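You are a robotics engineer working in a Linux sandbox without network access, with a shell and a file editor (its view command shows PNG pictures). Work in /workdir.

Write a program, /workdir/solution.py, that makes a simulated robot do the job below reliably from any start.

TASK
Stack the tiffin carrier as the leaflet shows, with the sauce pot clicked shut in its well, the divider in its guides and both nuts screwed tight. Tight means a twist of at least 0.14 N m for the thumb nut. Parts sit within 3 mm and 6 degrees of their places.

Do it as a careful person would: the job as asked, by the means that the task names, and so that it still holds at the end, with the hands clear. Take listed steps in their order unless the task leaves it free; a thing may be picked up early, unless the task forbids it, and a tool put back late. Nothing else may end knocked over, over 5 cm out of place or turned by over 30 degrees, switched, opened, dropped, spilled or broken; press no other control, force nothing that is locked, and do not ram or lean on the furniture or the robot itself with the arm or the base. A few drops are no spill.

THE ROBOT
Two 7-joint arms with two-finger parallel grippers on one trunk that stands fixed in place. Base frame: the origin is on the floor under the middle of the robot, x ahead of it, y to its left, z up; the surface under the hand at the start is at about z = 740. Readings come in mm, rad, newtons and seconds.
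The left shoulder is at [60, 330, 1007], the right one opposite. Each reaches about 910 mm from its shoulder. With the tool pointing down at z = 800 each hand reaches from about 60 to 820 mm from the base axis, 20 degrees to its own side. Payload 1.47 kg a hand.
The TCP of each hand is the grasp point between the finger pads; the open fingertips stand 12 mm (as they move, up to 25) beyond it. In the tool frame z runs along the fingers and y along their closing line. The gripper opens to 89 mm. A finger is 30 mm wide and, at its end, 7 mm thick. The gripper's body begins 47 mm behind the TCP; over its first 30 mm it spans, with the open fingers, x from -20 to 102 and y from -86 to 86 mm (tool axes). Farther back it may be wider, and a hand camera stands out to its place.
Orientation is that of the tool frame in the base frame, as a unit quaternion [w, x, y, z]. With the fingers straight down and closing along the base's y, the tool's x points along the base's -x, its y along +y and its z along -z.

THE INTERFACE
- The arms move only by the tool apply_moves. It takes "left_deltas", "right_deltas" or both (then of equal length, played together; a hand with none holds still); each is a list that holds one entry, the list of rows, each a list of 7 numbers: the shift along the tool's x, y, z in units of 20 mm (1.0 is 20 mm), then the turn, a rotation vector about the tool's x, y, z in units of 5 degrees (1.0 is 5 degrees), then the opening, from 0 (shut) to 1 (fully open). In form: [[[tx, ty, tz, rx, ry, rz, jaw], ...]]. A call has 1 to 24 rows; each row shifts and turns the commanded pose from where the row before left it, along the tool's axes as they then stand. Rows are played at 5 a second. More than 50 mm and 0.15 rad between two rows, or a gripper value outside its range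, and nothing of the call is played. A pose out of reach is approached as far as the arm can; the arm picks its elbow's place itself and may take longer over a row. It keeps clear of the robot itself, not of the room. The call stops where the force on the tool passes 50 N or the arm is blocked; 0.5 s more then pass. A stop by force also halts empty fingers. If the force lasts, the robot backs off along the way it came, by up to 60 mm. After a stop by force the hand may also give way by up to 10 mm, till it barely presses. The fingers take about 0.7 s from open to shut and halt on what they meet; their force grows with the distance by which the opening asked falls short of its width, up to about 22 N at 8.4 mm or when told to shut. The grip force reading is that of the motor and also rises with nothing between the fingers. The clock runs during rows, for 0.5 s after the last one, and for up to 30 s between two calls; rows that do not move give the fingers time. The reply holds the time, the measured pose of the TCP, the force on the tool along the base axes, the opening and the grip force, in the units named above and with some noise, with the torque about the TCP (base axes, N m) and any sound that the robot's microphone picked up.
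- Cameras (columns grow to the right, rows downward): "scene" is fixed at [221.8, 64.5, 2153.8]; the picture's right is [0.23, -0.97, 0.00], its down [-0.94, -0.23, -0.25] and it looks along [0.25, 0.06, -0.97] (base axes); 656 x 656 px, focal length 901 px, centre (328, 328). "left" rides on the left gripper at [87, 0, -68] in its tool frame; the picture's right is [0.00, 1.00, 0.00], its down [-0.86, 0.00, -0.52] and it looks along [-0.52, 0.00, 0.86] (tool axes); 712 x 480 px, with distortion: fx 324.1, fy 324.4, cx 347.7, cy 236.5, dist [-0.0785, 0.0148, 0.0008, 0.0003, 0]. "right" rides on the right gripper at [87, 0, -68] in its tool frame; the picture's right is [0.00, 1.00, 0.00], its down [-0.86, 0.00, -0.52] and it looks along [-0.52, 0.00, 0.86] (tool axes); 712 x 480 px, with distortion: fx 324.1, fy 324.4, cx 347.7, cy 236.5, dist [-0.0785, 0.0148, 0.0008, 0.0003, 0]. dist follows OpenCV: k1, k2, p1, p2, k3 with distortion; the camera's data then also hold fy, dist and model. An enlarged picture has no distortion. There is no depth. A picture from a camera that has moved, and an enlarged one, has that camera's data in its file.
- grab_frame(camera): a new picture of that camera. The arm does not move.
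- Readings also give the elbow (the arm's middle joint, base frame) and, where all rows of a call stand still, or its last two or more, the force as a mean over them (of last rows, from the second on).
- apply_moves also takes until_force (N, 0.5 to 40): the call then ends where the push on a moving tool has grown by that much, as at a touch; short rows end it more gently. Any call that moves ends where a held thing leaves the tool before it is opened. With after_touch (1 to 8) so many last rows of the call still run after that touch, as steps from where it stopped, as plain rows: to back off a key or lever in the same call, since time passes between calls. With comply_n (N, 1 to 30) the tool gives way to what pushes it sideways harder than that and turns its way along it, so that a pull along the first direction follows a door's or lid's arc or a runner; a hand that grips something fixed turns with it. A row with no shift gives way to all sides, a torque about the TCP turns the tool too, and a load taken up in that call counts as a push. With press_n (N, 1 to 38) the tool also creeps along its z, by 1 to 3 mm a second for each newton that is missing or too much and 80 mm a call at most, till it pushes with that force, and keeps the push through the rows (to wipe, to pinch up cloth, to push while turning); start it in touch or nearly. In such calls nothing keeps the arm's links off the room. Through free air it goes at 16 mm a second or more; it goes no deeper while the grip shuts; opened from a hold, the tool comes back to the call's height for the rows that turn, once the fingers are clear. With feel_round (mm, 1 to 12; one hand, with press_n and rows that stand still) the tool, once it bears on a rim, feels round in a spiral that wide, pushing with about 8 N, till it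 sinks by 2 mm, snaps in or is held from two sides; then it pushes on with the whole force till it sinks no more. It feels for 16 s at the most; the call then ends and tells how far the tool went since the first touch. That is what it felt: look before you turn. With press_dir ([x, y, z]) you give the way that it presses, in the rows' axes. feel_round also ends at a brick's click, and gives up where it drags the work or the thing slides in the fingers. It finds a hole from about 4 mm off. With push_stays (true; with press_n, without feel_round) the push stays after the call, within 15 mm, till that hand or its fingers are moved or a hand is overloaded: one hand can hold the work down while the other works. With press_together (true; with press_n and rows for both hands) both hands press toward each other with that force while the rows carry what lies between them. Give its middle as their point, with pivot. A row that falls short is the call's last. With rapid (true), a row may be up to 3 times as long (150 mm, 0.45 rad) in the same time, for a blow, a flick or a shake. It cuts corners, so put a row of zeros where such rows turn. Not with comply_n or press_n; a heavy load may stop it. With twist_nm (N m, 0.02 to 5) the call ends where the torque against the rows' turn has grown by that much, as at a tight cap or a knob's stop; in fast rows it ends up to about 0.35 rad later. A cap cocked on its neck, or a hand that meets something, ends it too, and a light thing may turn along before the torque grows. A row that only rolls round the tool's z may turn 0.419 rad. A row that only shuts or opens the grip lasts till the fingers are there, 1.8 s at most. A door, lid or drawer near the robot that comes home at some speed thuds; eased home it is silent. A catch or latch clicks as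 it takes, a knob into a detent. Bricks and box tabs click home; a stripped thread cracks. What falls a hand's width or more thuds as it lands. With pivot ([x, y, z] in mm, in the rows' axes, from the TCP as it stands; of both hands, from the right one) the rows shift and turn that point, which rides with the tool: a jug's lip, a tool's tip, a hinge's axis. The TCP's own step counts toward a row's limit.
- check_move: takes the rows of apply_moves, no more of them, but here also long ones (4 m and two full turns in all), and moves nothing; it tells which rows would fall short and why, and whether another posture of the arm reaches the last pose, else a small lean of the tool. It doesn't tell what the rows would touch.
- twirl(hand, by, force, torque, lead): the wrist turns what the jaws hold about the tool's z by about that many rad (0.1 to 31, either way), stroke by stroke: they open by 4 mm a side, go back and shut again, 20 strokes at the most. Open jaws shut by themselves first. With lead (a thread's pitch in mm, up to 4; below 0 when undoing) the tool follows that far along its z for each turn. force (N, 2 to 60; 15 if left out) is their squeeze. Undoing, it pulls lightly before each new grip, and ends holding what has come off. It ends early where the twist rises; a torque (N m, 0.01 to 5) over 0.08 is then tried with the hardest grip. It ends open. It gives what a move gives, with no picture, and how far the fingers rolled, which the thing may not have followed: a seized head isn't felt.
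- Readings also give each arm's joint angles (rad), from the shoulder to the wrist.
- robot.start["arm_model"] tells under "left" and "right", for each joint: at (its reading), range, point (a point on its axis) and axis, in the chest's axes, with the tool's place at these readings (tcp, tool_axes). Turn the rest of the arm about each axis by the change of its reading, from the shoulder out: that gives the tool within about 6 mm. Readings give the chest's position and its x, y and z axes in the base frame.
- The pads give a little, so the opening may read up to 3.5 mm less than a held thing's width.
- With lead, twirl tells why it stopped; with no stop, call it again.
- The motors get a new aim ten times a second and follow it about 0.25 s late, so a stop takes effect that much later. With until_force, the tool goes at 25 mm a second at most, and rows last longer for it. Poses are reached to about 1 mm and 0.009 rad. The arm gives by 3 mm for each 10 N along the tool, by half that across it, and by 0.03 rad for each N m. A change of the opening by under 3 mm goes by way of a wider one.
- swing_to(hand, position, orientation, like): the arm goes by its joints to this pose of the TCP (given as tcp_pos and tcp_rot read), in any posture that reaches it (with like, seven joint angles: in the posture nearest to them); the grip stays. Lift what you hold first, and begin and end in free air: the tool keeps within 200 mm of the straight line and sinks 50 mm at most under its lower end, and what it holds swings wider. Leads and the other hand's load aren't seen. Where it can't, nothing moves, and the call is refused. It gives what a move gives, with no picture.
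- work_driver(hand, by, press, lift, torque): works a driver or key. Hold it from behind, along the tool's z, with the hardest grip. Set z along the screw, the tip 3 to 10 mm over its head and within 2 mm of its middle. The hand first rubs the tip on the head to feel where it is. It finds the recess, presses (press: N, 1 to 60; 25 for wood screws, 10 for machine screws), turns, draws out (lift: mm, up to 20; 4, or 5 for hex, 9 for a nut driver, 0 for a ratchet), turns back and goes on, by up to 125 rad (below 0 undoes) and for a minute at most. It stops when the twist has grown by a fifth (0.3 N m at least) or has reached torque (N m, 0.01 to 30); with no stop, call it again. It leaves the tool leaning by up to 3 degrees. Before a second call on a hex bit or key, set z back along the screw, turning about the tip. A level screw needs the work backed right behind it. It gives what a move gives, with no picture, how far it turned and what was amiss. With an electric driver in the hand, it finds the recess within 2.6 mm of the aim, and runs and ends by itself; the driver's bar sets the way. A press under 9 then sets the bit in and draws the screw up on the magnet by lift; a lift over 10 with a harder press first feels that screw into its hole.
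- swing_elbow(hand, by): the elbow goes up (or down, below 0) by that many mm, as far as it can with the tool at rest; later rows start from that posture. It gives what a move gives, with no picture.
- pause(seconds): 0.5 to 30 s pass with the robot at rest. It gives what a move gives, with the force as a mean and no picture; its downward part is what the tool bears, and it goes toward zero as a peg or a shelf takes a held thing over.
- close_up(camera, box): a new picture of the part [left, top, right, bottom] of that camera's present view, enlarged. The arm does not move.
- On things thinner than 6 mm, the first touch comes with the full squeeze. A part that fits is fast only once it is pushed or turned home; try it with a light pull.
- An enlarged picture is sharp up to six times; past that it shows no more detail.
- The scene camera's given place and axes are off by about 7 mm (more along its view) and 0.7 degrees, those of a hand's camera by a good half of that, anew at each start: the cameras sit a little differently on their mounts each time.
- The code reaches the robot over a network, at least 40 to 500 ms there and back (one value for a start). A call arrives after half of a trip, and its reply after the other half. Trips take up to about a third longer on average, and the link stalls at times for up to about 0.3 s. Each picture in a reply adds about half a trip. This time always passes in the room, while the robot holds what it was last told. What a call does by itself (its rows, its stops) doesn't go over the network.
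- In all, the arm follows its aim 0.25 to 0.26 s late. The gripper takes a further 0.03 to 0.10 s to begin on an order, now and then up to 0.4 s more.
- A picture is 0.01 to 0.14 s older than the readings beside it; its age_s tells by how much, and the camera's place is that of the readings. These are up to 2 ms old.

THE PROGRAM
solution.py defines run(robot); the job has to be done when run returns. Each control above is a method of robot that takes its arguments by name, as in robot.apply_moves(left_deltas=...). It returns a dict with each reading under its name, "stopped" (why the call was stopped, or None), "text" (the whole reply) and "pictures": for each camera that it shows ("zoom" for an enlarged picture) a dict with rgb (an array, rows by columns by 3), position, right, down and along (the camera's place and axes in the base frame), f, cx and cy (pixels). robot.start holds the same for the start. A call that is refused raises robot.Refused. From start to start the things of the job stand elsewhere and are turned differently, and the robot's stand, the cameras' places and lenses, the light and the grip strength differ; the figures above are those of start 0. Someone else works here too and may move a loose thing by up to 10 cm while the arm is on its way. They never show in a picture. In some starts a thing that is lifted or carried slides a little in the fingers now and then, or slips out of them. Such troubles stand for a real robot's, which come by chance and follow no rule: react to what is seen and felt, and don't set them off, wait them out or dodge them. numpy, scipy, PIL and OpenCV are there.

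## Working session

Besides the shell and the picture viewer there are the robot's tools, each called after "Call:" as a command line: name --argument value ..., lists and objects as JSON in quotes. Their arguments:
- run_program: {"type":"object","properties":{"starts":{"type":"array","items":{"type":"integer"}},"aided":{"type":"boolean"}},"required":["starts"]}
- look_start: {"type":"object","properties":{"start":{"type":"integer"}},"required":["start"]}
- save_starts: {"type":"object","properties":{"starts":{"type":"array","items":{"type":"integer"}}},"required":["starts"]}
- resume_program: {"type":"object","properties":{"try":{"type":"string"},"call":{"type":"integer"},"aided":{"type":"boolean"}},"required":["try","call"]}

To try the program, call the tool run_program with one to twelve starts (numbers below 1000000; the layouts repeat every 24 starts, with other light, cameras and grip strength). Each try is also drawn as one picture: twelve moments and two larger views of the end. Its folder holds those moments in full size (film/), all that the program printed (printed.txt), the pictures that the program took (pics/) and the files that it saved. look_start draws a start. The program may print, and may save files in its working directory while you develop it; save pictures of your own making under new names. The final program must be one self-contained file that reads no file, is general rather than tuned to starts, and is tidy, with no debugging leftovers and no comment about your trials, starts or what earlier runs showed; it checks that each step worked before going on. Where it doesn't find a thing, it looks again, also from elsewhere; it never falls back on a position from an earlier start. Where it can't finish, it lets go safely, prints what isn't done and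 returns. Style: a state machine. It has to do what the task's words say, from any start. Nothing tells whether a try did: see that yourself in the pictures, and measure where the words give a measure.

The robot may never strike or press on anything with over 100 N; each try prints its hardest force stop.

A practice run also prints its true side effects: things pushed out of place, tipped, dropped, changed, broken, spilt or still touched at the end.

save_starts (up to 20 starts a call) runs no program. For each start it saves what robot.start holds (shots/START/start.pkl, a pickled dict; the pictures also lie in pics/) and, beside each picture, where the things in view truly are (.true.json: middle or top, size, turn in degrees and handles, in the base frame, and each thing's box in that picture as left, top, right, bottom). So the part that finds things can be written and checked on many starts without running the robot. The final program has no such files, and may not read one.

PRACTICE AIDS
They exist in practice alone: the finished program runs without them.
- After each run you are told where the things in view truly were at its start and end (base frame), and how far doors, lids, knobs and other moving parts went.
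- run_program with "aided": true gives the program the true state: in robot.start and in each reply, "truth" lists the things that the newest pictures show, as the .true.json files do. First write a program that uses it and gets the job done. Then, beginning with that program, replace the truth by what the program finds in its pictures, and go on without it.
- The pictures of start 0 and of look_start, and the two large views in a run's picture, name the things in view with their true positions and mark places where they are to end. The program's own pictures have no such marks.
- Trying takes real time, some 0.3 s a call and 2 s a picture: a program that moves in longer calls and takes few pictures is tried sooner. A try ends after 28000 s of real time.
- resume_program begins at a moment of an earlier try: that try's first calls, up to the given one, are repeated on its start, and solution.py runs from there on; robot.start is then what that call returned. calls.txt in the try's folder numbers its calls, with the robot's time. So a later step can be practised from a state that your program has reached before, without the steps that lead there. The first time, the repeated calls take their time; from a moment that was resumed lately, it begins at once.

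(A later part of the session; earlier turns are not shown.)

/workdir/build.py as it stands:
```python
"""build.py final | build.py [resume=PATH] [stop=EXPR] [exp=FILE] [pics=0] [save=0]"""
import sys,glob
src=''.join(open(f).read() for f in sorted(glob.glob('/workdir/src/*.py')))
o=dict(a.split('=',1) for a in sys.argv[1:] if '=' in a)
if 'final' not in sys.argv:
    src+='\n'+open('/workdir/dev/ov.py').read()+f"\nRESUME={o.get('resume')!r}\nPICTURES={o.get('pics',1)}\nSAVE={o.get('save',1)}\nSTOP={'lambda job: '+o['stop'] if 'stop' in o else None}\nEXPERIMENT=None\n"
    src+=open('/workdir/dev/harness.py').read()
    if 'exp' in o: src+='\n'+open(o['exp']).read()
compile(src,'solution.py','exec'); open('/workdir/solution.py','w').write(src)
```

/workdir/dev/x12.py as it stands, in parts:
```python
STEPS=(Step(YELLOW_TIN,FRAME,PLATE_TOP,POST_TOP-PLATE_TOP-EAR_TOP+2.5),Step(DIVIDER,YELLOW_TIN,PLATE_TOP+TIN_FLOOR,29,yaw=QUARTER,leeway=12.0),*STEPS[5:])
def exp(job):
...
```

Call:
run_program --starts '[123,127,129,141,164]' --aided true

```text
start 123: the program ran to its end; ended at 55 s after 34 calls; force stops 0; side effects: none; picture: runs/033_start123/film.png
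truly, at the start (base frame, mm): tiffin frame middle [614.0, 142.0, 832.0], turned -103.0 degrees; green tiffin tin middle [599.0, 359.0, 762.0], turned -91.0 degrees; yellow tiffin tin middle [742.0, 349.0, 762.0], turned 84.0 degrees; pink tiffin tin middle [427.0, -111.0, 762.0], turned -70.0 degrees; divider middle [744.0, 185.0, 761.0], turned -76.0 degrees; sauce pot middle [481.0, 286.0, 752.0], turned -169.0 degrees; tiffin lid middle [677.0, -64.0, 752.0], turned -57.0 degrees; tiffin handle middle [846.0, -211.0, 761.0], turned 63.0 degrees; sauce pot stopper middle [427.0, 26.0, 747.0], turned 23.0 degrees; thumb nut middle [421.0, 229.0, 748.0], turned -63.0 degrees; thumb nut middle [407.0, 167.0, 748.0], turned 179.0 degrees; pink hood middle [560.0, -255.0, 763.0], turned -90.0 degrees; teal hood middle [645.0, -255.0, 763.0], turned -90.0 degrees; divider holder middle [744.0, 185.0, 748.0], turned -76.0 degrees; pink collar middle [560.0, -340.0, 749.0], turned -90.0 degrees; yellow hood middle [730.0, -255.0, 763.0], turned -90.0 degrees
truly, at the end (base frame, mm): tiffin frame middle [614.0, 142.0, 832.0], turned -103.0 degrees; green tiffin tin middle [599.0, 359.0, 762.0], turned -91.0 degrees; yellow tiffin tin middle [742.0, 349.0, 762.0], turned 84.0 degrees; pink tiffin tin middle [427.0, -111.0, 762.0], turned -70.0 degrees; divider middle [744.0, 185.0, 761.0], turned -76.0 degrees; sauce pot middle [481.0, 286.0, 752.0], turned -169.0 degrees; tiffin lid middle [677.0, -64.0, 752.0], turned -57.0 degrees; tiffin handle middle [846.0, -211.0, 761.0], turned 63.0 degrees; sauce pot stopper middle [427.0, 26.0, 747.0], turned 23.0 degrees; thumb nut middle [421.0, 229.0, 748.0], turned -63.0 degrees; thumb nut middle [407.0, 167.0, 748.0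], turned 179.0 degrees; divider holder middle [744.0, 185.0, 748.0], turned -76.0 degrees; leaflet middle [929.0, 129.0, 873.0], turned -90.0 degrees; pink collar middle [560.0, -340.0, 749.0], turned -90.0 degrees
64(0.0)), (np.float64(3.3249160596850638e-15), np.float64(54.3), np.float64(3.141592653589793)), (np.float64(-9.97474817905519e-15), np.float64(-54.3), np.float64(3.141592653589793)), (np.float64(-9.97474817905519e-15), np.float64(-54.3), np.float64(6.283185307179586))), tipped=0.0),), round=False)

start 127: the program ran to its end; ended at 33 s after 18 calls; force stops 0; side effects: none; picture: runs/033_start127/film.png
truly, at the start (base frame, mm): tiffin frame middle [622.0, 235.0, 832.0], turned 89.0 degrees; green tiffin tin middle [507.0, 461.0, 762.0], turned 177.0 degrees; yellow tiffin tin middle [763.0, 450.0, 762.0], turned 73.0 degrees; pink tiffin tin middle [445.0, -53.0, 762.0], turned -8.0 degrees; divider middle [726.0, 251.0, 761.0], turned -98.0 degrees; sauce pot middle [489.0, 248.0, 752.0], turned 78.0 degrees; tiffin lid middle [646.0, 5.0, 752.0], turned 62.0 degrees; tiffin handle middle [802.0, -147.0, 761.0], turned 5.0 degrees; sauce pot stopper middle [750.0, 128.0, 747.0], turned 46.0 degrees; thumb nut middle [392.0, 229.0, 748.0], turned -106.0 degrees; thumb nut middle [426.0, 141.0, 748.0], turned -170.0 degrees; pink hood middle [560.0, -205.0, 763.0], turned -90.0 degrees; teal hood middle [645.0, -205.0, 763.0], turned -90.0 degrees; pink collar middle [560.0, -290.0, 749.0], turned -90.0 degrees; pink baby bottle middle [560.0, -375.0, 796.0], turned -90.0 degrees
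truly, at the end (base frame, mm): tiffin frame middle [622.0, 235.0, 832.0], turned 89.0 degrees; green tiffin tin middle [507.0, 461.0, 762.0], turned 177.0 degrees; yellow tiffin tin middle [763.0, 450.0, 762.0], turned 73.0 degrees; pink tiffin tin middle [445.0, -53.0, 762.0], turned -8.0 degrees; divider middle [726.0, 251.0, 761.0], turned -98.0 degrees; sauce pot middle [489.0, 248.0, 752.0], turned 78.0 degrees; tiffin lid middle [646.0, 5.0, 752.0], turned 62.0 degrees; tiffin handle middle [802.0, -147.0, 761.0], turned 5.0 degrees; sauce pot stopper middle [750.0, 128.0, 747.0], turned 46.0 degrees; thumb nut middle [392.0, 229.0, 748.0], turned -106.0 degrees; thumb nut middle [426.0, 141.0, 748.0], turned -170.0 degrees; divider holder middle [726.0, 251.0, 748.0], turned -98.0 degrees; leaflet middle [956.0, 182.0, 873.0], turned -91.0 degrees; pink baby bottle middle [560.0, -375.0, 796.0], turned -90.0 degrees
64(0.0)), (np.float64(3.3249160596850638e-15), np.float64(54.3), np.float64(3.141592653589793)), (np.float64(-9.97474817905519e-15), np.float64(-54.3), np.float64(3.141592653589793)), (np.float64(-9.97474817905519e-15), np.float64(-54.3), np.float64(6.283185307179586))), tipped=0.0),), round=False)

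start 129: the program ran to its end; ended at 39 s after 29 calls; force stops 0; side effects: none; picture: runs/033_start129/film.png
truly, at the start (base frame, mm): tiffin frame middle [576.0, 162.0, 832.0], turned 78.0 degrees; green tiffin tin middle [588.0, 355.0, 762.0], turned -95.0 degrees; yellow tiffin tin middle [759.0, 419.0, 762.0], turned -1.0 degrees; pink tiffin tin middle [519.0, -59.0, 762.0], turned 30.0 degrees; divider middle [762.0, 206.0, 761.0], turned -100.0 degrees; sauce pot middle [470.0, 389.0, 752.0], turned -57.0 degrees; tiffin lid middle [746.0, -54.0, 752.0], turned -94.0 degrees; tiffin handle middle [859.0, -190.0, 761.0], turned -19.0 degrees; sauce pot stopper middle [626.0, -188.0, 747.0], turned -66.0 degrees; thumb nut middle [454.0, 185.0, 748.0], turned 74.0 degrees; thumb nut middle [698.0, 271.0, 748.0], turned -40.0 degrees; pink hood middle [560.0, -255.0, 763.0], turned -90.0 degrees
truly, at the end (base frame, mm): tiffin frame middle [576.0, 162.0, 832.0], turned 78.0 degrees; green tiffin tin middle [588.0, 355.0, 762.0], turned -95.0 degrees; yellow tiffin tin middle [759.0, 419.0, 762.0], turned -1.0 degrees; pink tiffin tin middle [519.0, -59.0, 762.0], turned 30.0 degrees; divider middle [762.0, 206.0, 761.0], turned -100.0 degrees; sauce pot middle [470.0, 389.0, 752.0], turned -57.0 degrees; tiffin lid middle [746.0, -54.0, 752.0], turned -94.0 degrees; tiffin handle middle [859.0, -190.0, 761.0], turned -19.0 degrees; sauce pot stopper middle [626.0, -188.0, 747.0], turned -66.0 degrees; thumb nut middle [454.0, 185.0, 748.0], turned 74.0 degrees; thumb nut middle [698.0, 271.0, 748.0], turned -40.0 degrees; divider holder middle [762.0, 206.0, 748.0], turned -100.0 degrees; leaflet middle [933.0, 121.0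, 873.0], turned -94.0 degrees; pink collar middle [560.0, -340.0, 749.0], turned -90.0 degrees
64(0.0)), (np.float64(3.3249160596850638e-15), np.float64(54.3), np.float64(3.141592653589793)), (np.float64(-9.97474817905519e-15), np.float64(-54.3), np.float64(3.141592653589793)), (np.float64(-9.97474817905519e-15), np.float64(-54.3), np.float64(6.283185307179586))), tipped=0.0),), round=False)

start 141: the program ran to its end; ended at 51 s after 42 calls; force stops 0; side effects: none; picture: runs/033_start141/film.png
truly, at the start (base frame, mm): tiffin frame middle [584.0, 133.0, 832.0], turned -89.0 degrees; green tiffin tin middle [563.0, 383.0, 762.0], turned -5.0 degrees; yellow tiffin tin middle [755.0, 371.0, 762.0], turned 83.0 degrees; pink tiffin tin middle [593.0, -68.0, 762.0], turned -99.0 degrees; divider middle [748.0, 111.0, 761.0], turned -114.0 degrees; sauce pot middle [480.0, 241.0, 752.0], turned -87.0 degrees; tiffin lid middle [751.0, -49.0, 752.0], turned 104.0 degrees; tiffin handle middle [730.0, -193.0, 761.0], turned -175.0 degrees; sauce pot stopper middle [369.0, 32.0, 747.0], turned -78.0 degrees; thumb nut middle [488.0, 118.0, 748.0], turned -131.0 degrees; thumb nut middle [720.0, 208.0, 748.0], turned -156.0 degrees; pink hood middle [560.0, -255.0, 763.0], turned -90.0 degrees
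truly, at the end (base frame, mm): tiffin frame middle [584.0, 133.0, 832.0], turned -89.0 degrees; green tiffin tin middle [563.0, 383.0, 762.0], turned -5.0 degrees; yellow tiffin tin middle [755.0, 371.0, 762.0], turned 83.0 degrees; pink tiffin tin middle [593.0, -68.0, 762.0], turned -99.0 degrees; divider middle [748.0, 111.0, 761.0], turned -114.0 degrees; sauce pot middle [480.0, 241.0, 752.0], turned -87.0 degrees; tiffin lid middle [751.0, -49.0, 752.0], turned 104.0 degrees; tiffin handle middle [730.0, -193.0, 761.0], turned -175.0 degrees; sauce pot stopper middle [369.0, 32.0, 747.0], turned -78.0 degrees; thumb nut middle [488.0, 118.0, 748.0], turned -131.0 degrees; thumb nut middle [720.0, 208.0, 748.0], turned -156.0 degrees; divider holder middle [748.0, 111.0, 748.0], turned -114.0 degrees; pink baby bottle middle [560.0, -425.0, 796.0], turned -90.0 degrees; leaflet middle [949.0, 160.0, 873.0], turned -91.0 degrees; pink collar middle [560.0, -340.0, 749.0], turned -90.0 degrees
64(0.0)), (np.float64(3.3249160596850638e-15), np.float64(54.3), np.float64(3.141592653589793)), (np.float64(-9.97474817905519e-15), np.float64(-54.3), np.float64(3.141592653589793)), (np.float64(-9.97474817905519e-15), np.float64(-54.3), np.float64(6.283185307179586))), tipped=0.0),), round=False)

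start 164: the program ran to its end; ended at 29 s after 20 calls; force stops 0; side effects: none; picture: runs/033_start164/film.png
truly, at the start (base frame, mm): tiffin frame middle [645.0, 114.0, 832.0], turned -94.0 degrees; green tiffin tin middle [508.0, 417.0, 762.0], turned -55.0 degrees; yellow tiffin tin middle [747.0, 357.0, 762.0], turned -63.0 degrees; pink tiffin tin middle [609.0, -72.0, 762.0], turned -14.0 degrees; divider middle [755.0, 138.0, 761.0], turned -77.0 degrees; sauce pot middle [576.0, 277.0, 752.0], turned -15.0 degrees; tiffin lid middle [777.0, -51.0, 752.0], turned 90.0 degrees; tiffin handle middle [669.0, -189.0, 761.0], turned 4.0 degrees; sauce pot stopper middle [416.0, 19.0, 747.0], turned 29.0 degrees; thumb nut middle [447.0, 158.0, 748.0], turned -45.0 degrees; thumb nut middle [479.0, 216.0, 748.0], turned 21.0 degrees; pink hood middle [560.0, -255.0, 763.0], turned -90.0 degrees; teal hood middle [645.0, -255.0, 763.0], turned -90.0 degrees; pink collar middle [560.0, -340.0, 749.0], turned -90.0 degrees; teal collar middle [645.0, -340.0, 749.0], turned -90.0 degrees; pink baby bottle middle [560.0, -425.0, 796.0], turned -90.0 degrees
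truly, at the end (base frame, mm): tiffin frame middle [645.0, 114.0, 832.0], turned -94.0 degrees; green tiffin tin middle [508.0, 417.0, 762.0], turned -55.0 degrees; yellow tiffin tin middle [747.0, 357.0, 762.0], turned -63.0 degrees; pink tiffin tin middle [609.0, -72.0, 762.0], turned -14.0 degrees; divider middle [755.0, 138.0, 761.0], turned -77.0 degrees; sauce pot middle [576.0, 277.0, 752.0], turned -15.0 degrees; tiffin lid middle [777.0, -51.0, 752.0], turned 90.0 degrees; tiffin handle middle [669.0, -189.0, 761.0], turned 4.0 degrees; sauce pot stopper middle [416.0, 19.0, 747.0], turned 29.0 degrees; thumb nut middle [447.0, 158.0, 748.0], turned -45.0 degrees; thumb nut middle [479.0, 216.0, 748.0], turned 21.0 degrees; divider holder middle [755.0, 138.0, 748.0], turned -77.0 degrees; leaflet middle [967.0, 107.0, 873.0], turned -89.0 degrees; pink collar middle [560.0, -340.0, 749.0], turned -90.0 degrees
64(0.0)), (np.float64(3.3249160596850638e-15), np.float64(54.3), np.float64(3.141592653589793)), (np.float64(-9.97474817905519e-15), np.float64(-54.3), np.float64(3.141592653589793)), (np.float64(-9.97474817905519e-15), np.float64(-54.3), np.float64(6.283185307179586))), tipped=0.0),), round=False)
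```

```bash
cd /workdir && sed -i 's/\*STEPS\[5:\])/STEPS[0],*STEPS[5:])/' dev/x12.py && python3 build.py exp=dev/x12.py save=0
```

```text
(no output)
```

Call:
run_program --starts '[123,127,129,141,164]' --aided true

```text
start 123: the program ran to its end; ended at 906 s after 450 calls; force stops 0; side effects: none; picture: runs/034_start123/film.png
truly, at the start (base frame, mm): tiffin frame middle [614.0, 142.0, 832.0], turned -103.0 degrees; green tiffin tin middle [599.0, 359.0, 762.0], turned -91.0 degrees; yellow tiffin tin middle [742.0, 349.0, 762.0], turned 84.0 degrees; pink tiffin tin middle [427.0, -111.0, 762.0], turned -70.0 degrees; divider middle [744.0, 185.0, 761.0], turned -76.0 degrees; sauce pot middle [481.0, 286.0, 752.0], turned -169.0 degrees; tiffin lid middle [677.0, -64.0, 752.0], turned -57.0 degrees; tiffin handle middle [846.0, -211.0, 761.0], turned 63.0 degrees; sauce pot stopper middle [427.0, 26.0, 747.0], turned 23.0 degrees; thumb nut middle [421.0, 229.0, 748.0], turned -63.0 degrees; thumb nut middle [407.0, 167.0, 748.0], turned 179.0 degrees; pink hood middle [560.0, -255.0, 763.0], turned -90.0 degrees; teal hood middle [645.0, -255.0, 763.0], turned -90.0 degrees; divider holder middle [744.0, 185.0, 748.0], turned -76.0 degrees; pink collar middle [560.0, -340.0, 749.0], turned -90.0 degrees; yellow hood middle [730.0, -255.0, 763.0], turned -90.0 degrees
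truly, at the end (base frame, mm): tiffin frame middle [613.0, 142.0, 832.0], turned -103.0 degrees; green tiffin tin middle [599.0, 359.0, 762.0], turned -91.0 degrees; yellow tiffin tin middle [613.0, 141.0, 770.0], turned 76.0 degrees; pink tiffin tin middle [427.0, -111.0, 762.0], turned -70.0 degrees; divider middle [613.0, 141.0, 769.0], turned -14.0 degrees; sauce pot middle [481.0, 286.0, 752.0], turned -169.0 degrees; tiffin lid middle [677.0, -64.0, 752.0], turned -57.0 degrees; tiffin handle middle [846.0, -211.0, 761.0], turned 63.0 degrees; sauce pot stopper middle [427.0, 26.0, 747.0], turned 23.0 degrees; thumb nut middle [421.0, 229.0, 748.0], turned -63.0 degrees; thumb nut middle [407.0, 167.0, 748.0], turned 179.0 degrees; pink collar middle [560.0, -340.0, 749.0], turned -90.0 degrees
!! slid yellow tin ALIGN [0.  0.1 3.9] [-0.4  0.2  0.1]
check_divider the divider does not stand in the middle of its guides
check_divider the divider does not stand in the middle of its guides

start 127: the program ran to its end; ended at 598 s after 478 calls; force stops 0; side effects: none; picture: runs/034_start127/film.png
truly, at the start (base frame, mm): tiffin frame middle [622.0, 235.0, 832.0], turned 89.0 degrees; green tiffin tin middle [507.0, 461.0, 762.0], turned 177.0 degrees; yellow tiffin tin middle [763.0, 450.0, 762.0], turned 73.0 degrees; pink tiffin tin middle [445.0, -53.0, 762.0], turned -8.0 degrees; divider middle [726.0, 251.0, 761.0], turned -98.0 degrees; sauce pot middle [489.0, 248.0, 752.0], turned 78.0 degrees; tiffin lid middle [646.0, 5.0, 752.0], turned 62.0 degrees; tiffin handle middle [802.0, -147.0, 761.0], turned 5.0 degrees; sauce pot stopper middle [750.0, 128.0, 747.0], turned 46.0 degrees; thumb nut middle [392.0,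 229.0, 748.0], turned -106.0 degrees; thumb nut middle [426.0, 141.0, 748.0], turned -170.0 degrees; pink hood middle [560.0, -205.0, 763.0], turned -90.0 degrees; teal hood middle [645.0, -205.0, 763.0], turned -90.0 degrees; pink collar middle [560.0, -290.0, 749.0], turned -90.0 degrees; pink baby bottle middle [560.0, -375.0, 796.0], turned -90.0 degrees
truly, at the end (base frame, mm): tiffin frame middle [622.0, 235.0, 832.0], turned 89.0 degrees; green tiffin tin middle [507.0, 461.0, 762.0], turned 177.0 degrees; yellow tiffin tin middle [623.0, 234.0, 770.0], turned 89.0 degrees; pink tiffin tin middle [445.0, -53.0, 762.0], turned -8.0 degrees; divider middle [624.0, 234.0, 769.0], turned 179.0 degrees; sauce pot middle [489.0, 248.0, 752.0], turned 78.0 degrees; tiffin lid middle [646.0, 5.0, 752.0], turned 62.0 degrees; tiffin handle middle [802.0, -147.0, 761.0], turned 5.0 degrees; sauce pot stopper middle [750.0, 128.0, 747.0], turned 46.0 degrees; thumb nut middle [392.0, 229.0, 748.0], turned -106.0 degrees; thumb nut middle [426.0, 141.0, 748.0], turned -170.0 degrees; pink baby bottle middle [560.0, -375.0, 796.0], turned -90.0 degrees
t the divider is nowhere to be seen
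find_part the divider is nowhere to be seen
find_part the divider is nowhere to be seen
find_part the divider is nowhere to be seen
find_part the divider is nowhere to be seen
find_part the divider is nowhere to be seen
find_part the divider is nowhere to be seen

start 129: the program ran to its end; ended at 592 s after 374 calls; force stops 0; side effects: none; picture: runs/034_start129/film.png
truly, at the start (base frame, mm): tiffin frame middle [576.0, 162.0, 832.0], turned 78.0 degrees; green tiffin tin middle [588.0, 355.0, 762.0], turned -95.0 degrees; yellow tiffin tin middle [759.0, 419.0, 762.0], turned -1.0 degrees; pink tiffin tin middle [519.0, -59.0, 762.0], turned 30.0 degrees; divider middle [762.0, 206.0, 761.0], turned -100.0 degrees; sauce pot middle [470.0, 389.0, 752.0], turned -57.0 degrees; tiffin lid middle [746.0, -54.0, 752.0], turned -94.0 degrees; tiffin handle middle [859.0, -190.0, 761.0], turned -19.0 degrees; sauce pot stopper middle [626.0, -188.0, 747.0], turned -66.0 degrees; thumb nut middle [454.0, 185.0, 748.0], turned 74.0 degrees; thumb nut middle [698.0, 271.0, 748.0], turned -40.0 degrees; pink hood middle [560.0, -255.0, 763.0], turned -90.0 degrees
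truly, at the end (base frame, mm): tiffin frame middle [576.0, 162.0, 832.0], turned 78.0 degrees; green tiffin tin middle [588.0, 355.0, 762.0], turned -95.0 degrees; yellow tiffin tin middle [576.0, 161.0, 770.0], turned 78.0 degrees; pink tiffin tin middle [519.0, -59.0, 762.0], turned 30.0 degrees; divider middle [575.0, 158.0, 797.0], turned 170.0 degrees; sauce pot middle [470.0, 389.0, 752.0], turned -57.0 degrees; tiffin lid middle [746.0, -54.0, 752.0], turned -94.0 degrees; tiffin handle middle [859.0, -190.0, 761.0], turned -19.0 degrees; sauce pot stopper middle [626.0, -188.0, 747.0], turned -66.0 degrees; thumb nut middle [454.0, 185.0, 748.0], turned 74.0 degrees; thumb nut middle [698.0, 271.0, 748.0], turned -40.0 degrees; pink collar middle [560.0, -340.0, 749.0], turned -90.0 degrees
25.]
slot the divider does not find its way into its guides
set_down the left arm has no clear way to [ 714.  216. 1025.]
slot the divider does not find its way into its guides
set_down the left arm has no clear way to [ 714.  216. 1025.]
give_up the left arm has no clear way to [ 714.  216. 1025.]

start 141: the program ran to its end; ended at 828 s after 509 calls; force stops 0; side effects: none; picture: runs/034_start141/film.png
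truly, at the start (base frame, mm): tiffin frame middle [584.0, 133.0, 832.0], turned -89.0 degrees; green tiffin tin middle [563.0, 383.0, 762.0], turned -5.0 degrees; yellow tiffin tin middle [755.0, 371.0, 762.0], turned 83.0 degrees; pink tiffin tin middle [593.0, -68.0, 762.0], turned -99.0 degrees; divider middle [748.0, 111.0, 761.0], turned -114.0 degrees; sauce pot middle [480.0, 241.0, 752.0], turned -87.0 degrees; tiffin lid middle [751.0, -49.0, 752.0], turned 104.0 degrees; tiffin handle middle [730.0, -193.0, 761.0], turned -175.0 degrees; sauce pot stopper middle [369.0, 32.0, 747.0], turned -78.0 degrees; thumb nut middle [488.0, 118.0, 748.0], turned -131.0 degrees; thumb nut middle [720.0, 208.0, 748.0], turned -156.0 degrees; pink hood middle [560.0, -255.0, 763.0], turned -90.0 degrees
truly, at the end (base frame, mm): tiffin frame middle [585.0, 135.0, 832.0], turned -91.0 degrees; green tiffin tin middle [563.0, 383.0, 762.0], turned -5.0 degrees; yellow tiffin tin middle [585.0, 136.0, 770.0], turned 89.0 degrees; pink tiffin tin middle [593.0, -68.0, 762.0], turned -99.0 degrees; divider middle [585.0, 135.0, 769.0], turned 179.0 degrees; sauce pot middle [480.0, 241.0, 752.0], turned -87.0 degrees; tiffin lid middle [751.0, -49.0, 752.0], turned 104.0 degrees; tiffin handle middle [730.0, -193.0, 761.0], turned -175.0 degrees; sauce pot stopper middle [369.0, 32.0, 747.0], turned -78.0 degrees; thumb nut middle [488.0, 118.0, 748.0], turned -131.0 degrees; thumb nut middle [720.0, 208.0, 748.0], turned -156.0 degrees; pink baby bottle middle [560.0, -425.0, 796.0], turned -90.0 degrees; pink collar middle [560.0, -340.0, 749.0], turned -90.0 degrees
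check_divider the divider does not stand in the middle of its guides
check_divider the divider does not stand in the middle of its guides
check_divider the divider does not stand in the middle of its guides

start 164: the program ran to its end; ended at 832 s after 483 calls; force stops 0; side effects: none; picture: runs/034_start164/film.png
truly, at the start (base frame, mm): tiffin frame middle [645.0, 114.0, 832.0], turned -94.0 degrees; green tiffin tin middle [508.0, 417.0, 762.0], turned -55.0 degrees; yellow tiffin tin middle [747.0, 357.0, 762.0], turned -63.0 degrees; pink tiffin tin middle [609.0, -72.0, 762.0], turned -14.0 degrees; divider middle [755.0, 138.0, 761.0], turned -77.0 degrees; sauce pot middle [576.0, 277.0, 752.0], turned -15.0 degrees; tiffin lid middle [777.0, -51.0, 752.0], turned 90.0 degrees; tiffin handle middle [669.0, -189.0, 761.0], turned 4.0 degrees; sauce pot stopper middle [416.0, 19.0, 747.0], turned 29.0 degrees; thumb nut middle [447.0, 158.0, 748.0], turned -45.0 degrees; thumb nut middle [479.0, 216.0, 748.0], turned 21.0 degrees; pink hood middle [560.0, -255.0, 763.0], turned -90.0 degrees; teal hood middle [645.0, -255.0, 763.0], turned -90.0 degrees; pink collar middle [560.0, -340.0, 749.0], turned -90.0 degrees; teal collar middle [645.0, -340.0, 749.0], turned -90.0 degrees; pink baby bottle middle [560.0, -425.0, 796.0], turned -90.0 degrees
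truly, at the end (base frame, mm): tiffin frame middle [646.0, 115.0, 832.0], turned -95.0 degrees; green tiffin tin middle [508.0, 417.0, 762.0], turned -55.0 degrees; yellow tiffin tin middle [646.0, 117.0, 770.0], turned -96.0 degrees; pink tiffin tin middle [609.0, -72.0, 762.0], turned -14.0 degrees; divider middle [646.0, 117.0, 769.0], turned -6.0 degrees; sauce pot middle [576.0, 277.0, 752.0], turned -15.0 degrees; tiffin lid middle [777.0, -51.0, 752.0], turned 90.0 degrees; tiffin handle middle [669.0, -189.0, 761.0], turned 4.0 degrees; sauce pot stopper middle [416.0, 19.0, 747.0], turned 29.0 degrees; thumb nut middle [447.0, 158.0, 748.0], turned -45.0 degrees; thumb nut middle [479.0, 216.0, 748.0], turned 21.0 degrees; pink collar middle [560.0, -340.0, 749.0], turned -90.0 degrees
!! slid yellow tin ALIGN [ 0.5 -0.   6.1] [-0.6  0.3 -0.4]
check_divider the divider does not stand in the middle of its guides
check_divider the divider does not stand in the middle of its guides
check_divider the divider does not stand in the middle of its guides
```

```bash
cd /workdir; for d in runs/034_start*; do echo $d; awk '/^== state/{st=$2} st=="state_slot" && /TOUCH/{n++} st=="state_slot" && /height/{h=h" "$2} /^EXP.*close/{c=$0; sub(/EXP [0-9]+ close tin/,"",c); next} /^EXP.*spoiled/{sp="SPOILED"; next} /^EXP/{print $0,sp,"| pecks",n+0,h,"|",c; n=0;h="";sp=""} /^!! TROUBLE/ || /Error/{print}' $d/out.txt | cut -c1-220; done
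```

```text
runs/034_start123
EXP 0 ok [0.26 0.71] -0.3 true [-0.2  1.  -1. ] 0 tin [613.0, 143.0, 770.0]  | pecks 0  |  [-0.16 -0.31] 0.21 0.87 hold y [-0.11  0.5 ] dir -1.0
EXP 1 ok [-0.04  0.04] -0.8 true [-1.2  0.7 -1. ] 0 tin [613.0, 143.0, 770.0]  | pecks 0  |  [-0.07  0.47] 0.16 0.89 hold y [-0.11  0.5 ] dir -1.0
!! TROUBLE state_check_divider the divider does not stand in the middle of its guides
EXP 2 BAD [ 4.79 -0.62] 1.4 true [ 4.3 -1.   0. ] 1 tin [613.0, 143.0, 770.0] SPOILED | pecks 0  |  [-0.25 -0.62] -0.14 0.86 hold y [-0.11  0.5 ] dir -1.0
EXP 2 ok [0.68 0.31] -0.3 true [-0.2  1.  -1. ] 0 tin [613.0, 144.0, 770.0]  | pecks 0  |  [-0.12  0.43] -0.26 0.9 hold y [-0.11  0.5 ] dir -1.0
EXP 3 ok [0.52 0.14] -0.9 true [ 0.  0. -1.] 0 tin [613.0, 143.0, 770.0]  | pecks 1  28.9 |  [ 0.17 -0.42] 0.21 0.85 hold y [-0.11  0.5 ] dir -1.0
!! TROUBLE state_check_divider the divider does not stand in the middle of its guides
EXP 4 BAD [-4.66  1.81] 1.4 true [-4.6  2.   0. ] 1 tin [614.0, 142.0, 770.0] SPOILED | pecks 1  28.4 |  [-0.32 -0.29] -0.34 0.89 hold y [-0.11  0.5 ] dir -1.0
EXP 4 ok [0.6  0.72] -0.1 true [-0.2  1.  -1. ] 0 tin [614.0, 142.0, 770.0]  | pecks 0  |  [-0.47  0.34] -0.02 0.85 hold y [-0.11  0.5 ] dir -1.0
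EXP 5 ok [-0.84 -0.13] -0.4 true [ 0.  0. -1.] 0 tin [614.0, 141.0, 770.0]  | pecks 0  |  [-0.53  0.29] 0.2 0.89 hold y [-0.11  0.5 ] dir -1.0
EXP 6 ok [ 0.35 -0.08] 0.1 true [ 0.2 -1.  -1. ] 0 tin [613.0, 141.0, 770.0] SPOILED | pecks 0  |  [0.18 0.23] -0.26 0.9 hold y [-0.11  0.5 ] dir -1.0
EXP 7 ok [-0.89  0.09] -0.8 true [-1.  -0.2 -1. ] 0 tin [613.0, 141.0, 770.0]  | pecks 0  |  [-0.18 -0.23] 0.13 0.87 hold y [-0.11  0.5 ] dir -1.0
EXP 8 ok [0.59 0.28] -0.7 true [ 0.  0. -1.] 0 tin [613.0, 141.0, 770.0]  | pecks 0  |  [0.09 0.01] -0.03 0.86 hold y [-0.11  0.5 ] dir -1.0
runs/034_start127
EXP 0 ok [0.83 0.21] 0.0 true [ 1.  0. -1.] 0 tin [623.0, 234.0, 770.0]  | pecks 0  |  [-0.46  0.09] 0.18 0.87 hold y [-0.44 -0.06] dir 1.0
!! TROUBLE state_retake the divider has left the fingers
!! TROUBLE state_find_part the divider is nowhere to be seen
!! TROUBLE state_find_part the divider is nowhere to be seen
!! TROUBLE state_find_part the divider is nowhere to be seen
!! TROUBLE state_find_part the divider is nowhere to be seen
!! TROUBLE state_find_part the divider is nowhere to be seen
!! TROUBLE state_find_part the divider is nowhere to be seen
!! TROUBLE state_find_part the divider is nowhere to be seen
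!! TROUBLE state_find_part the divider is nowhere to be seen
runs/034_start129
!! TROUBLE state_slot the divider does not find its way into its guides
!! TROUBLE state_slot the divider does not find its way into its guides
!! TROUBLE state_set_down the left arm has no clear way to [ 714.  216. 1025.]
!! TROUBLE state_slot the divider does not find its way into its guides
!! TROUBLE state_set_down the left arm has no clear way to [ 714.  216. 1025.]
!! TROUBLE state_slot the divider does not find its way into its guides
!! TROUBLE state_set_down the left arm has no clear way to [ 714.  216. 1025.]
!! TROUBLE state_slot the divider does not find its way into its guides
!! TROUBLE state_set_down the left arm has no clear way to [ 714.  216. 1025.]
!! TROUBLE state_give_up the left arm has no clear way to [ 714.  216. 1025.]
runs/034_start141
EXP 0 ok [0.25 0.27] -0.1 true [ 1.  1. -1.] 0 tin [584.0, 133.0, 770.0]  | pecks 0  |  [0.3  0.41] 0.12 0.86 hold y [0.47 0.12] dir 1.0
EXP 1 ok [-0.35  0.29] -0.2 true [ 1. -0. -1.] 0 tin [584.0, 134.0, 770.0]  | pecks 0  |  [ 0.18 -0.2 ] 0.19 0.88 hold y [0.47 0.12] dir 1.0
!! TROUBLE state_check_divider the divider does not stand in the middle of its guides
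EXP 2 BAD [ 4.82 -1.08] 1.5 true [ 4. -1.  0.] 1 tin [586.0, 134.0, 770.0] SPOILED | pecks 0  |  [0.3  0.11] -0.17 0.87 hold y [0.47 0.12] dir 1.0
EXP 2 ok [-0.75 -0.34] -0.3 true [-1.  0. -1.] 0 tin [587.0, 134.0, 770.0]  | pecks 0  |  [2.04 0.22] -0.22 0.89 hold y [0.47 0.12] dir 1.0
EXP 3 ok [ 0.68 -0.1 ] -0.3 true [ 0.  0. -1.] 0 tin [587.0, 134.0, 770.0]  | pecks 1  27.3 |  [ 0.12 -0.24] 0.26 0.85 hold y [0.47 0.12] dir 1.0
!! TROUBLE state_check_divider the divider does not stand in the middle of its guides
EXP 4 BAD [-4.67  1.79] 1.5 true [-4.  2.  0.] 1 tin [585.0, 134.0, 770.0] SPOILED | pecks 3  27.5 27.5 27.5 |  [ 0.16 -0.4 ] -0.31 0.83 hold y [0.47 0.12] dir 1.0
EXP 4 ok [ 0.2  -0.05] -0.1 true [ 1. -0. -1.] 0 tin [585.0, 135.0, 770.0]  | pecks 0  |  [-1.42  0.37] -0.99 0.89 hold y [0.47 0.12] dir 1.0
EXP 5 ok [ 0.45 -0.43] 0.2 true [ 1. -1. -1.] 0 tin [585.0, 135.0, 770.0]  | pecks 0  |  [ 0.31 -0.09] 0.36 0.89 hold y [0.47 0.12] dir 1.0
!! TROUBLE state_check_divider the divider does not stand in the middle of its guides
EXP 6 BAD [ 2.95 -0.12] -0.4 true [4. 0. 0.] 1 tin [585.0, 135.0, 770.0] SPOILED | pecks 1  27.6 |  [-0.03 -0.19] 0.16 0.88 hold y [0.47 0.12] dir 1.0
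EXP 6 ok [0.62 0.5 ] -0.2 true [ 1.  1. -1.] 0 tin [585.0, 135.0, 770.0]  | pecks 0  |  [ 0.65 -0.52] -0.32 0.85 hold y [0.47 0.12] dir 1.0
EXP 7 ok [-0.17 -0.14] -0.6 true [ 0.  0. -1.] 0 tin [585.0, 135.0, 770.0]  | pecks 0  |  [0.1  0.01] 0.2 0.85 hold y [0.47 0.12] dir 1.0
EXP 8 ok [-0.9  -0.63] 0.3 true [ 0. -1. -1.] 0 tin [585.0, 136.0, 770.0]  | pecks 0  |  [ 0.08 -0.24] -0.84 0.83 hold y [0.47 0.12] dir 1.0
runs/034_start164
EXP 0 ok [0.25 0.58] -0.2 true [-0.1  1.  -1. ] 0 tin [645.0, 115.0, 770.0]  | pecks 0  |  [0.1 0.1] 0.18 0.88 hold y [0.3  0.71] dir -0.98
EXP 1 ok [-0.27  0.27] -0.1 true [ 0.  0. -1.] 0 tin [645.0, 115.0, 770.0]  | pecks 0  |  [-0.1   0.52] 0.02 0.87 hold y [0.3  0.71] dir -0.98
!! TROUBLE state_check_divider the divider does not stand in the middle of its guides
EXP 2 BAD [ 4.86 -1.03] 1.8 true [ 5.1 -0.6  0. ] 1 tin [645.0, 116.0, 770.0] SPOILED | pecks 1  27.2 |  [-0.06  0.14] -0.34 0.87 hold y [0.3  0.71] dir -0.98
EXP 2 ok [ 0.24 -0.44] -0.3 true [ 1.   0.1 -1. ] 0 tin [645.0, 116.0, 770.0]  | pecks 0  |  [0.35 0.06] -0.14 0.82 hold y [0.3  0.71] dir -0.98
EXP 3 ok [ 0.22 -0.67] -0.1 true [ 1.1 -0.9 -1. ] 0 tin [645.0, 116.0, 770.0]  | pecks 0  |  [0.34 0.3 ] -0.08 0.85 hold y [0.3  0.71] dir -0.98
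!! TROUBLE state_check_divider the divider does not stand in the middle of its guides
EXP 4 BAD [-4.54  1.  ] 1.0 true [-4.1  0.7  0. ] 1 tin [645.0, 116.0, 770.0] SPOILED | pecks 0  |  [0.1  0.51] -0.25 0.87 hold y [0.3  0.71] dir -0.98
EXP 4 ok [ 0.14 -0.34] 0.3 true [ 1.   0.1 -1. ] 0 tin [646.0, 116.0, 770.0]  | pecks 1  28.4 |  [-0.9  0.5] -0.01 0.84 hold y [0.3  0.71] dir -0.98
EXP 5 ok [ 0.79 -0.71] -0.0 true [ 1.1 -0.9 -1. ] 0 tin [646.0, 116.0, 770.0]  | pecks 2  32.0 34.5 |  [0.11 0.66] 0.14 0.83 hold y [0.3  0.71] dir -0.98
!! TROUBLE state_check_divider the divider does not stand in the middle of its guides
EXP 6 BAD [ 4.71 -0.91] 0.1 true [ 5.1 -0.6  0. ] 1 tin [647.0, 116.0, 770.0] SPOILED | pecks 1  27.4 |  [-0.26  0.12] -0.18 0.86 hold y [0.3  0.71] dir -0.98
EXP 6 ok [-0.84  0.2 ] -0.2 true [-2.  -0.2 -1. ] 0 tin [646.0, 116.0, 770.0]  | pecks 0  |  [0.92 0.13] -0.77 0.84 hold y [0.3  0.71] dir -0.98
EXP 7 ok [-0.86 -0.59] -0.2 true [-1.9 -1.2 -1. ] 0 tin [646.0, 116.0, 770.0]  | pecks 0  |  [-0.16  0.14] 0.17 0.88 hold y [0.3  0.71] dir -0.98
EXP 8 ok [ 0.03 -0.23] -0.2 true [ 0.  0. -1.] 0 tin [646.0, 117.0, 770.0]  | pecks 0  |  [0.2  0.26] -0.52 0.84 hold y [0.3  0.71] dir -0.98
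```

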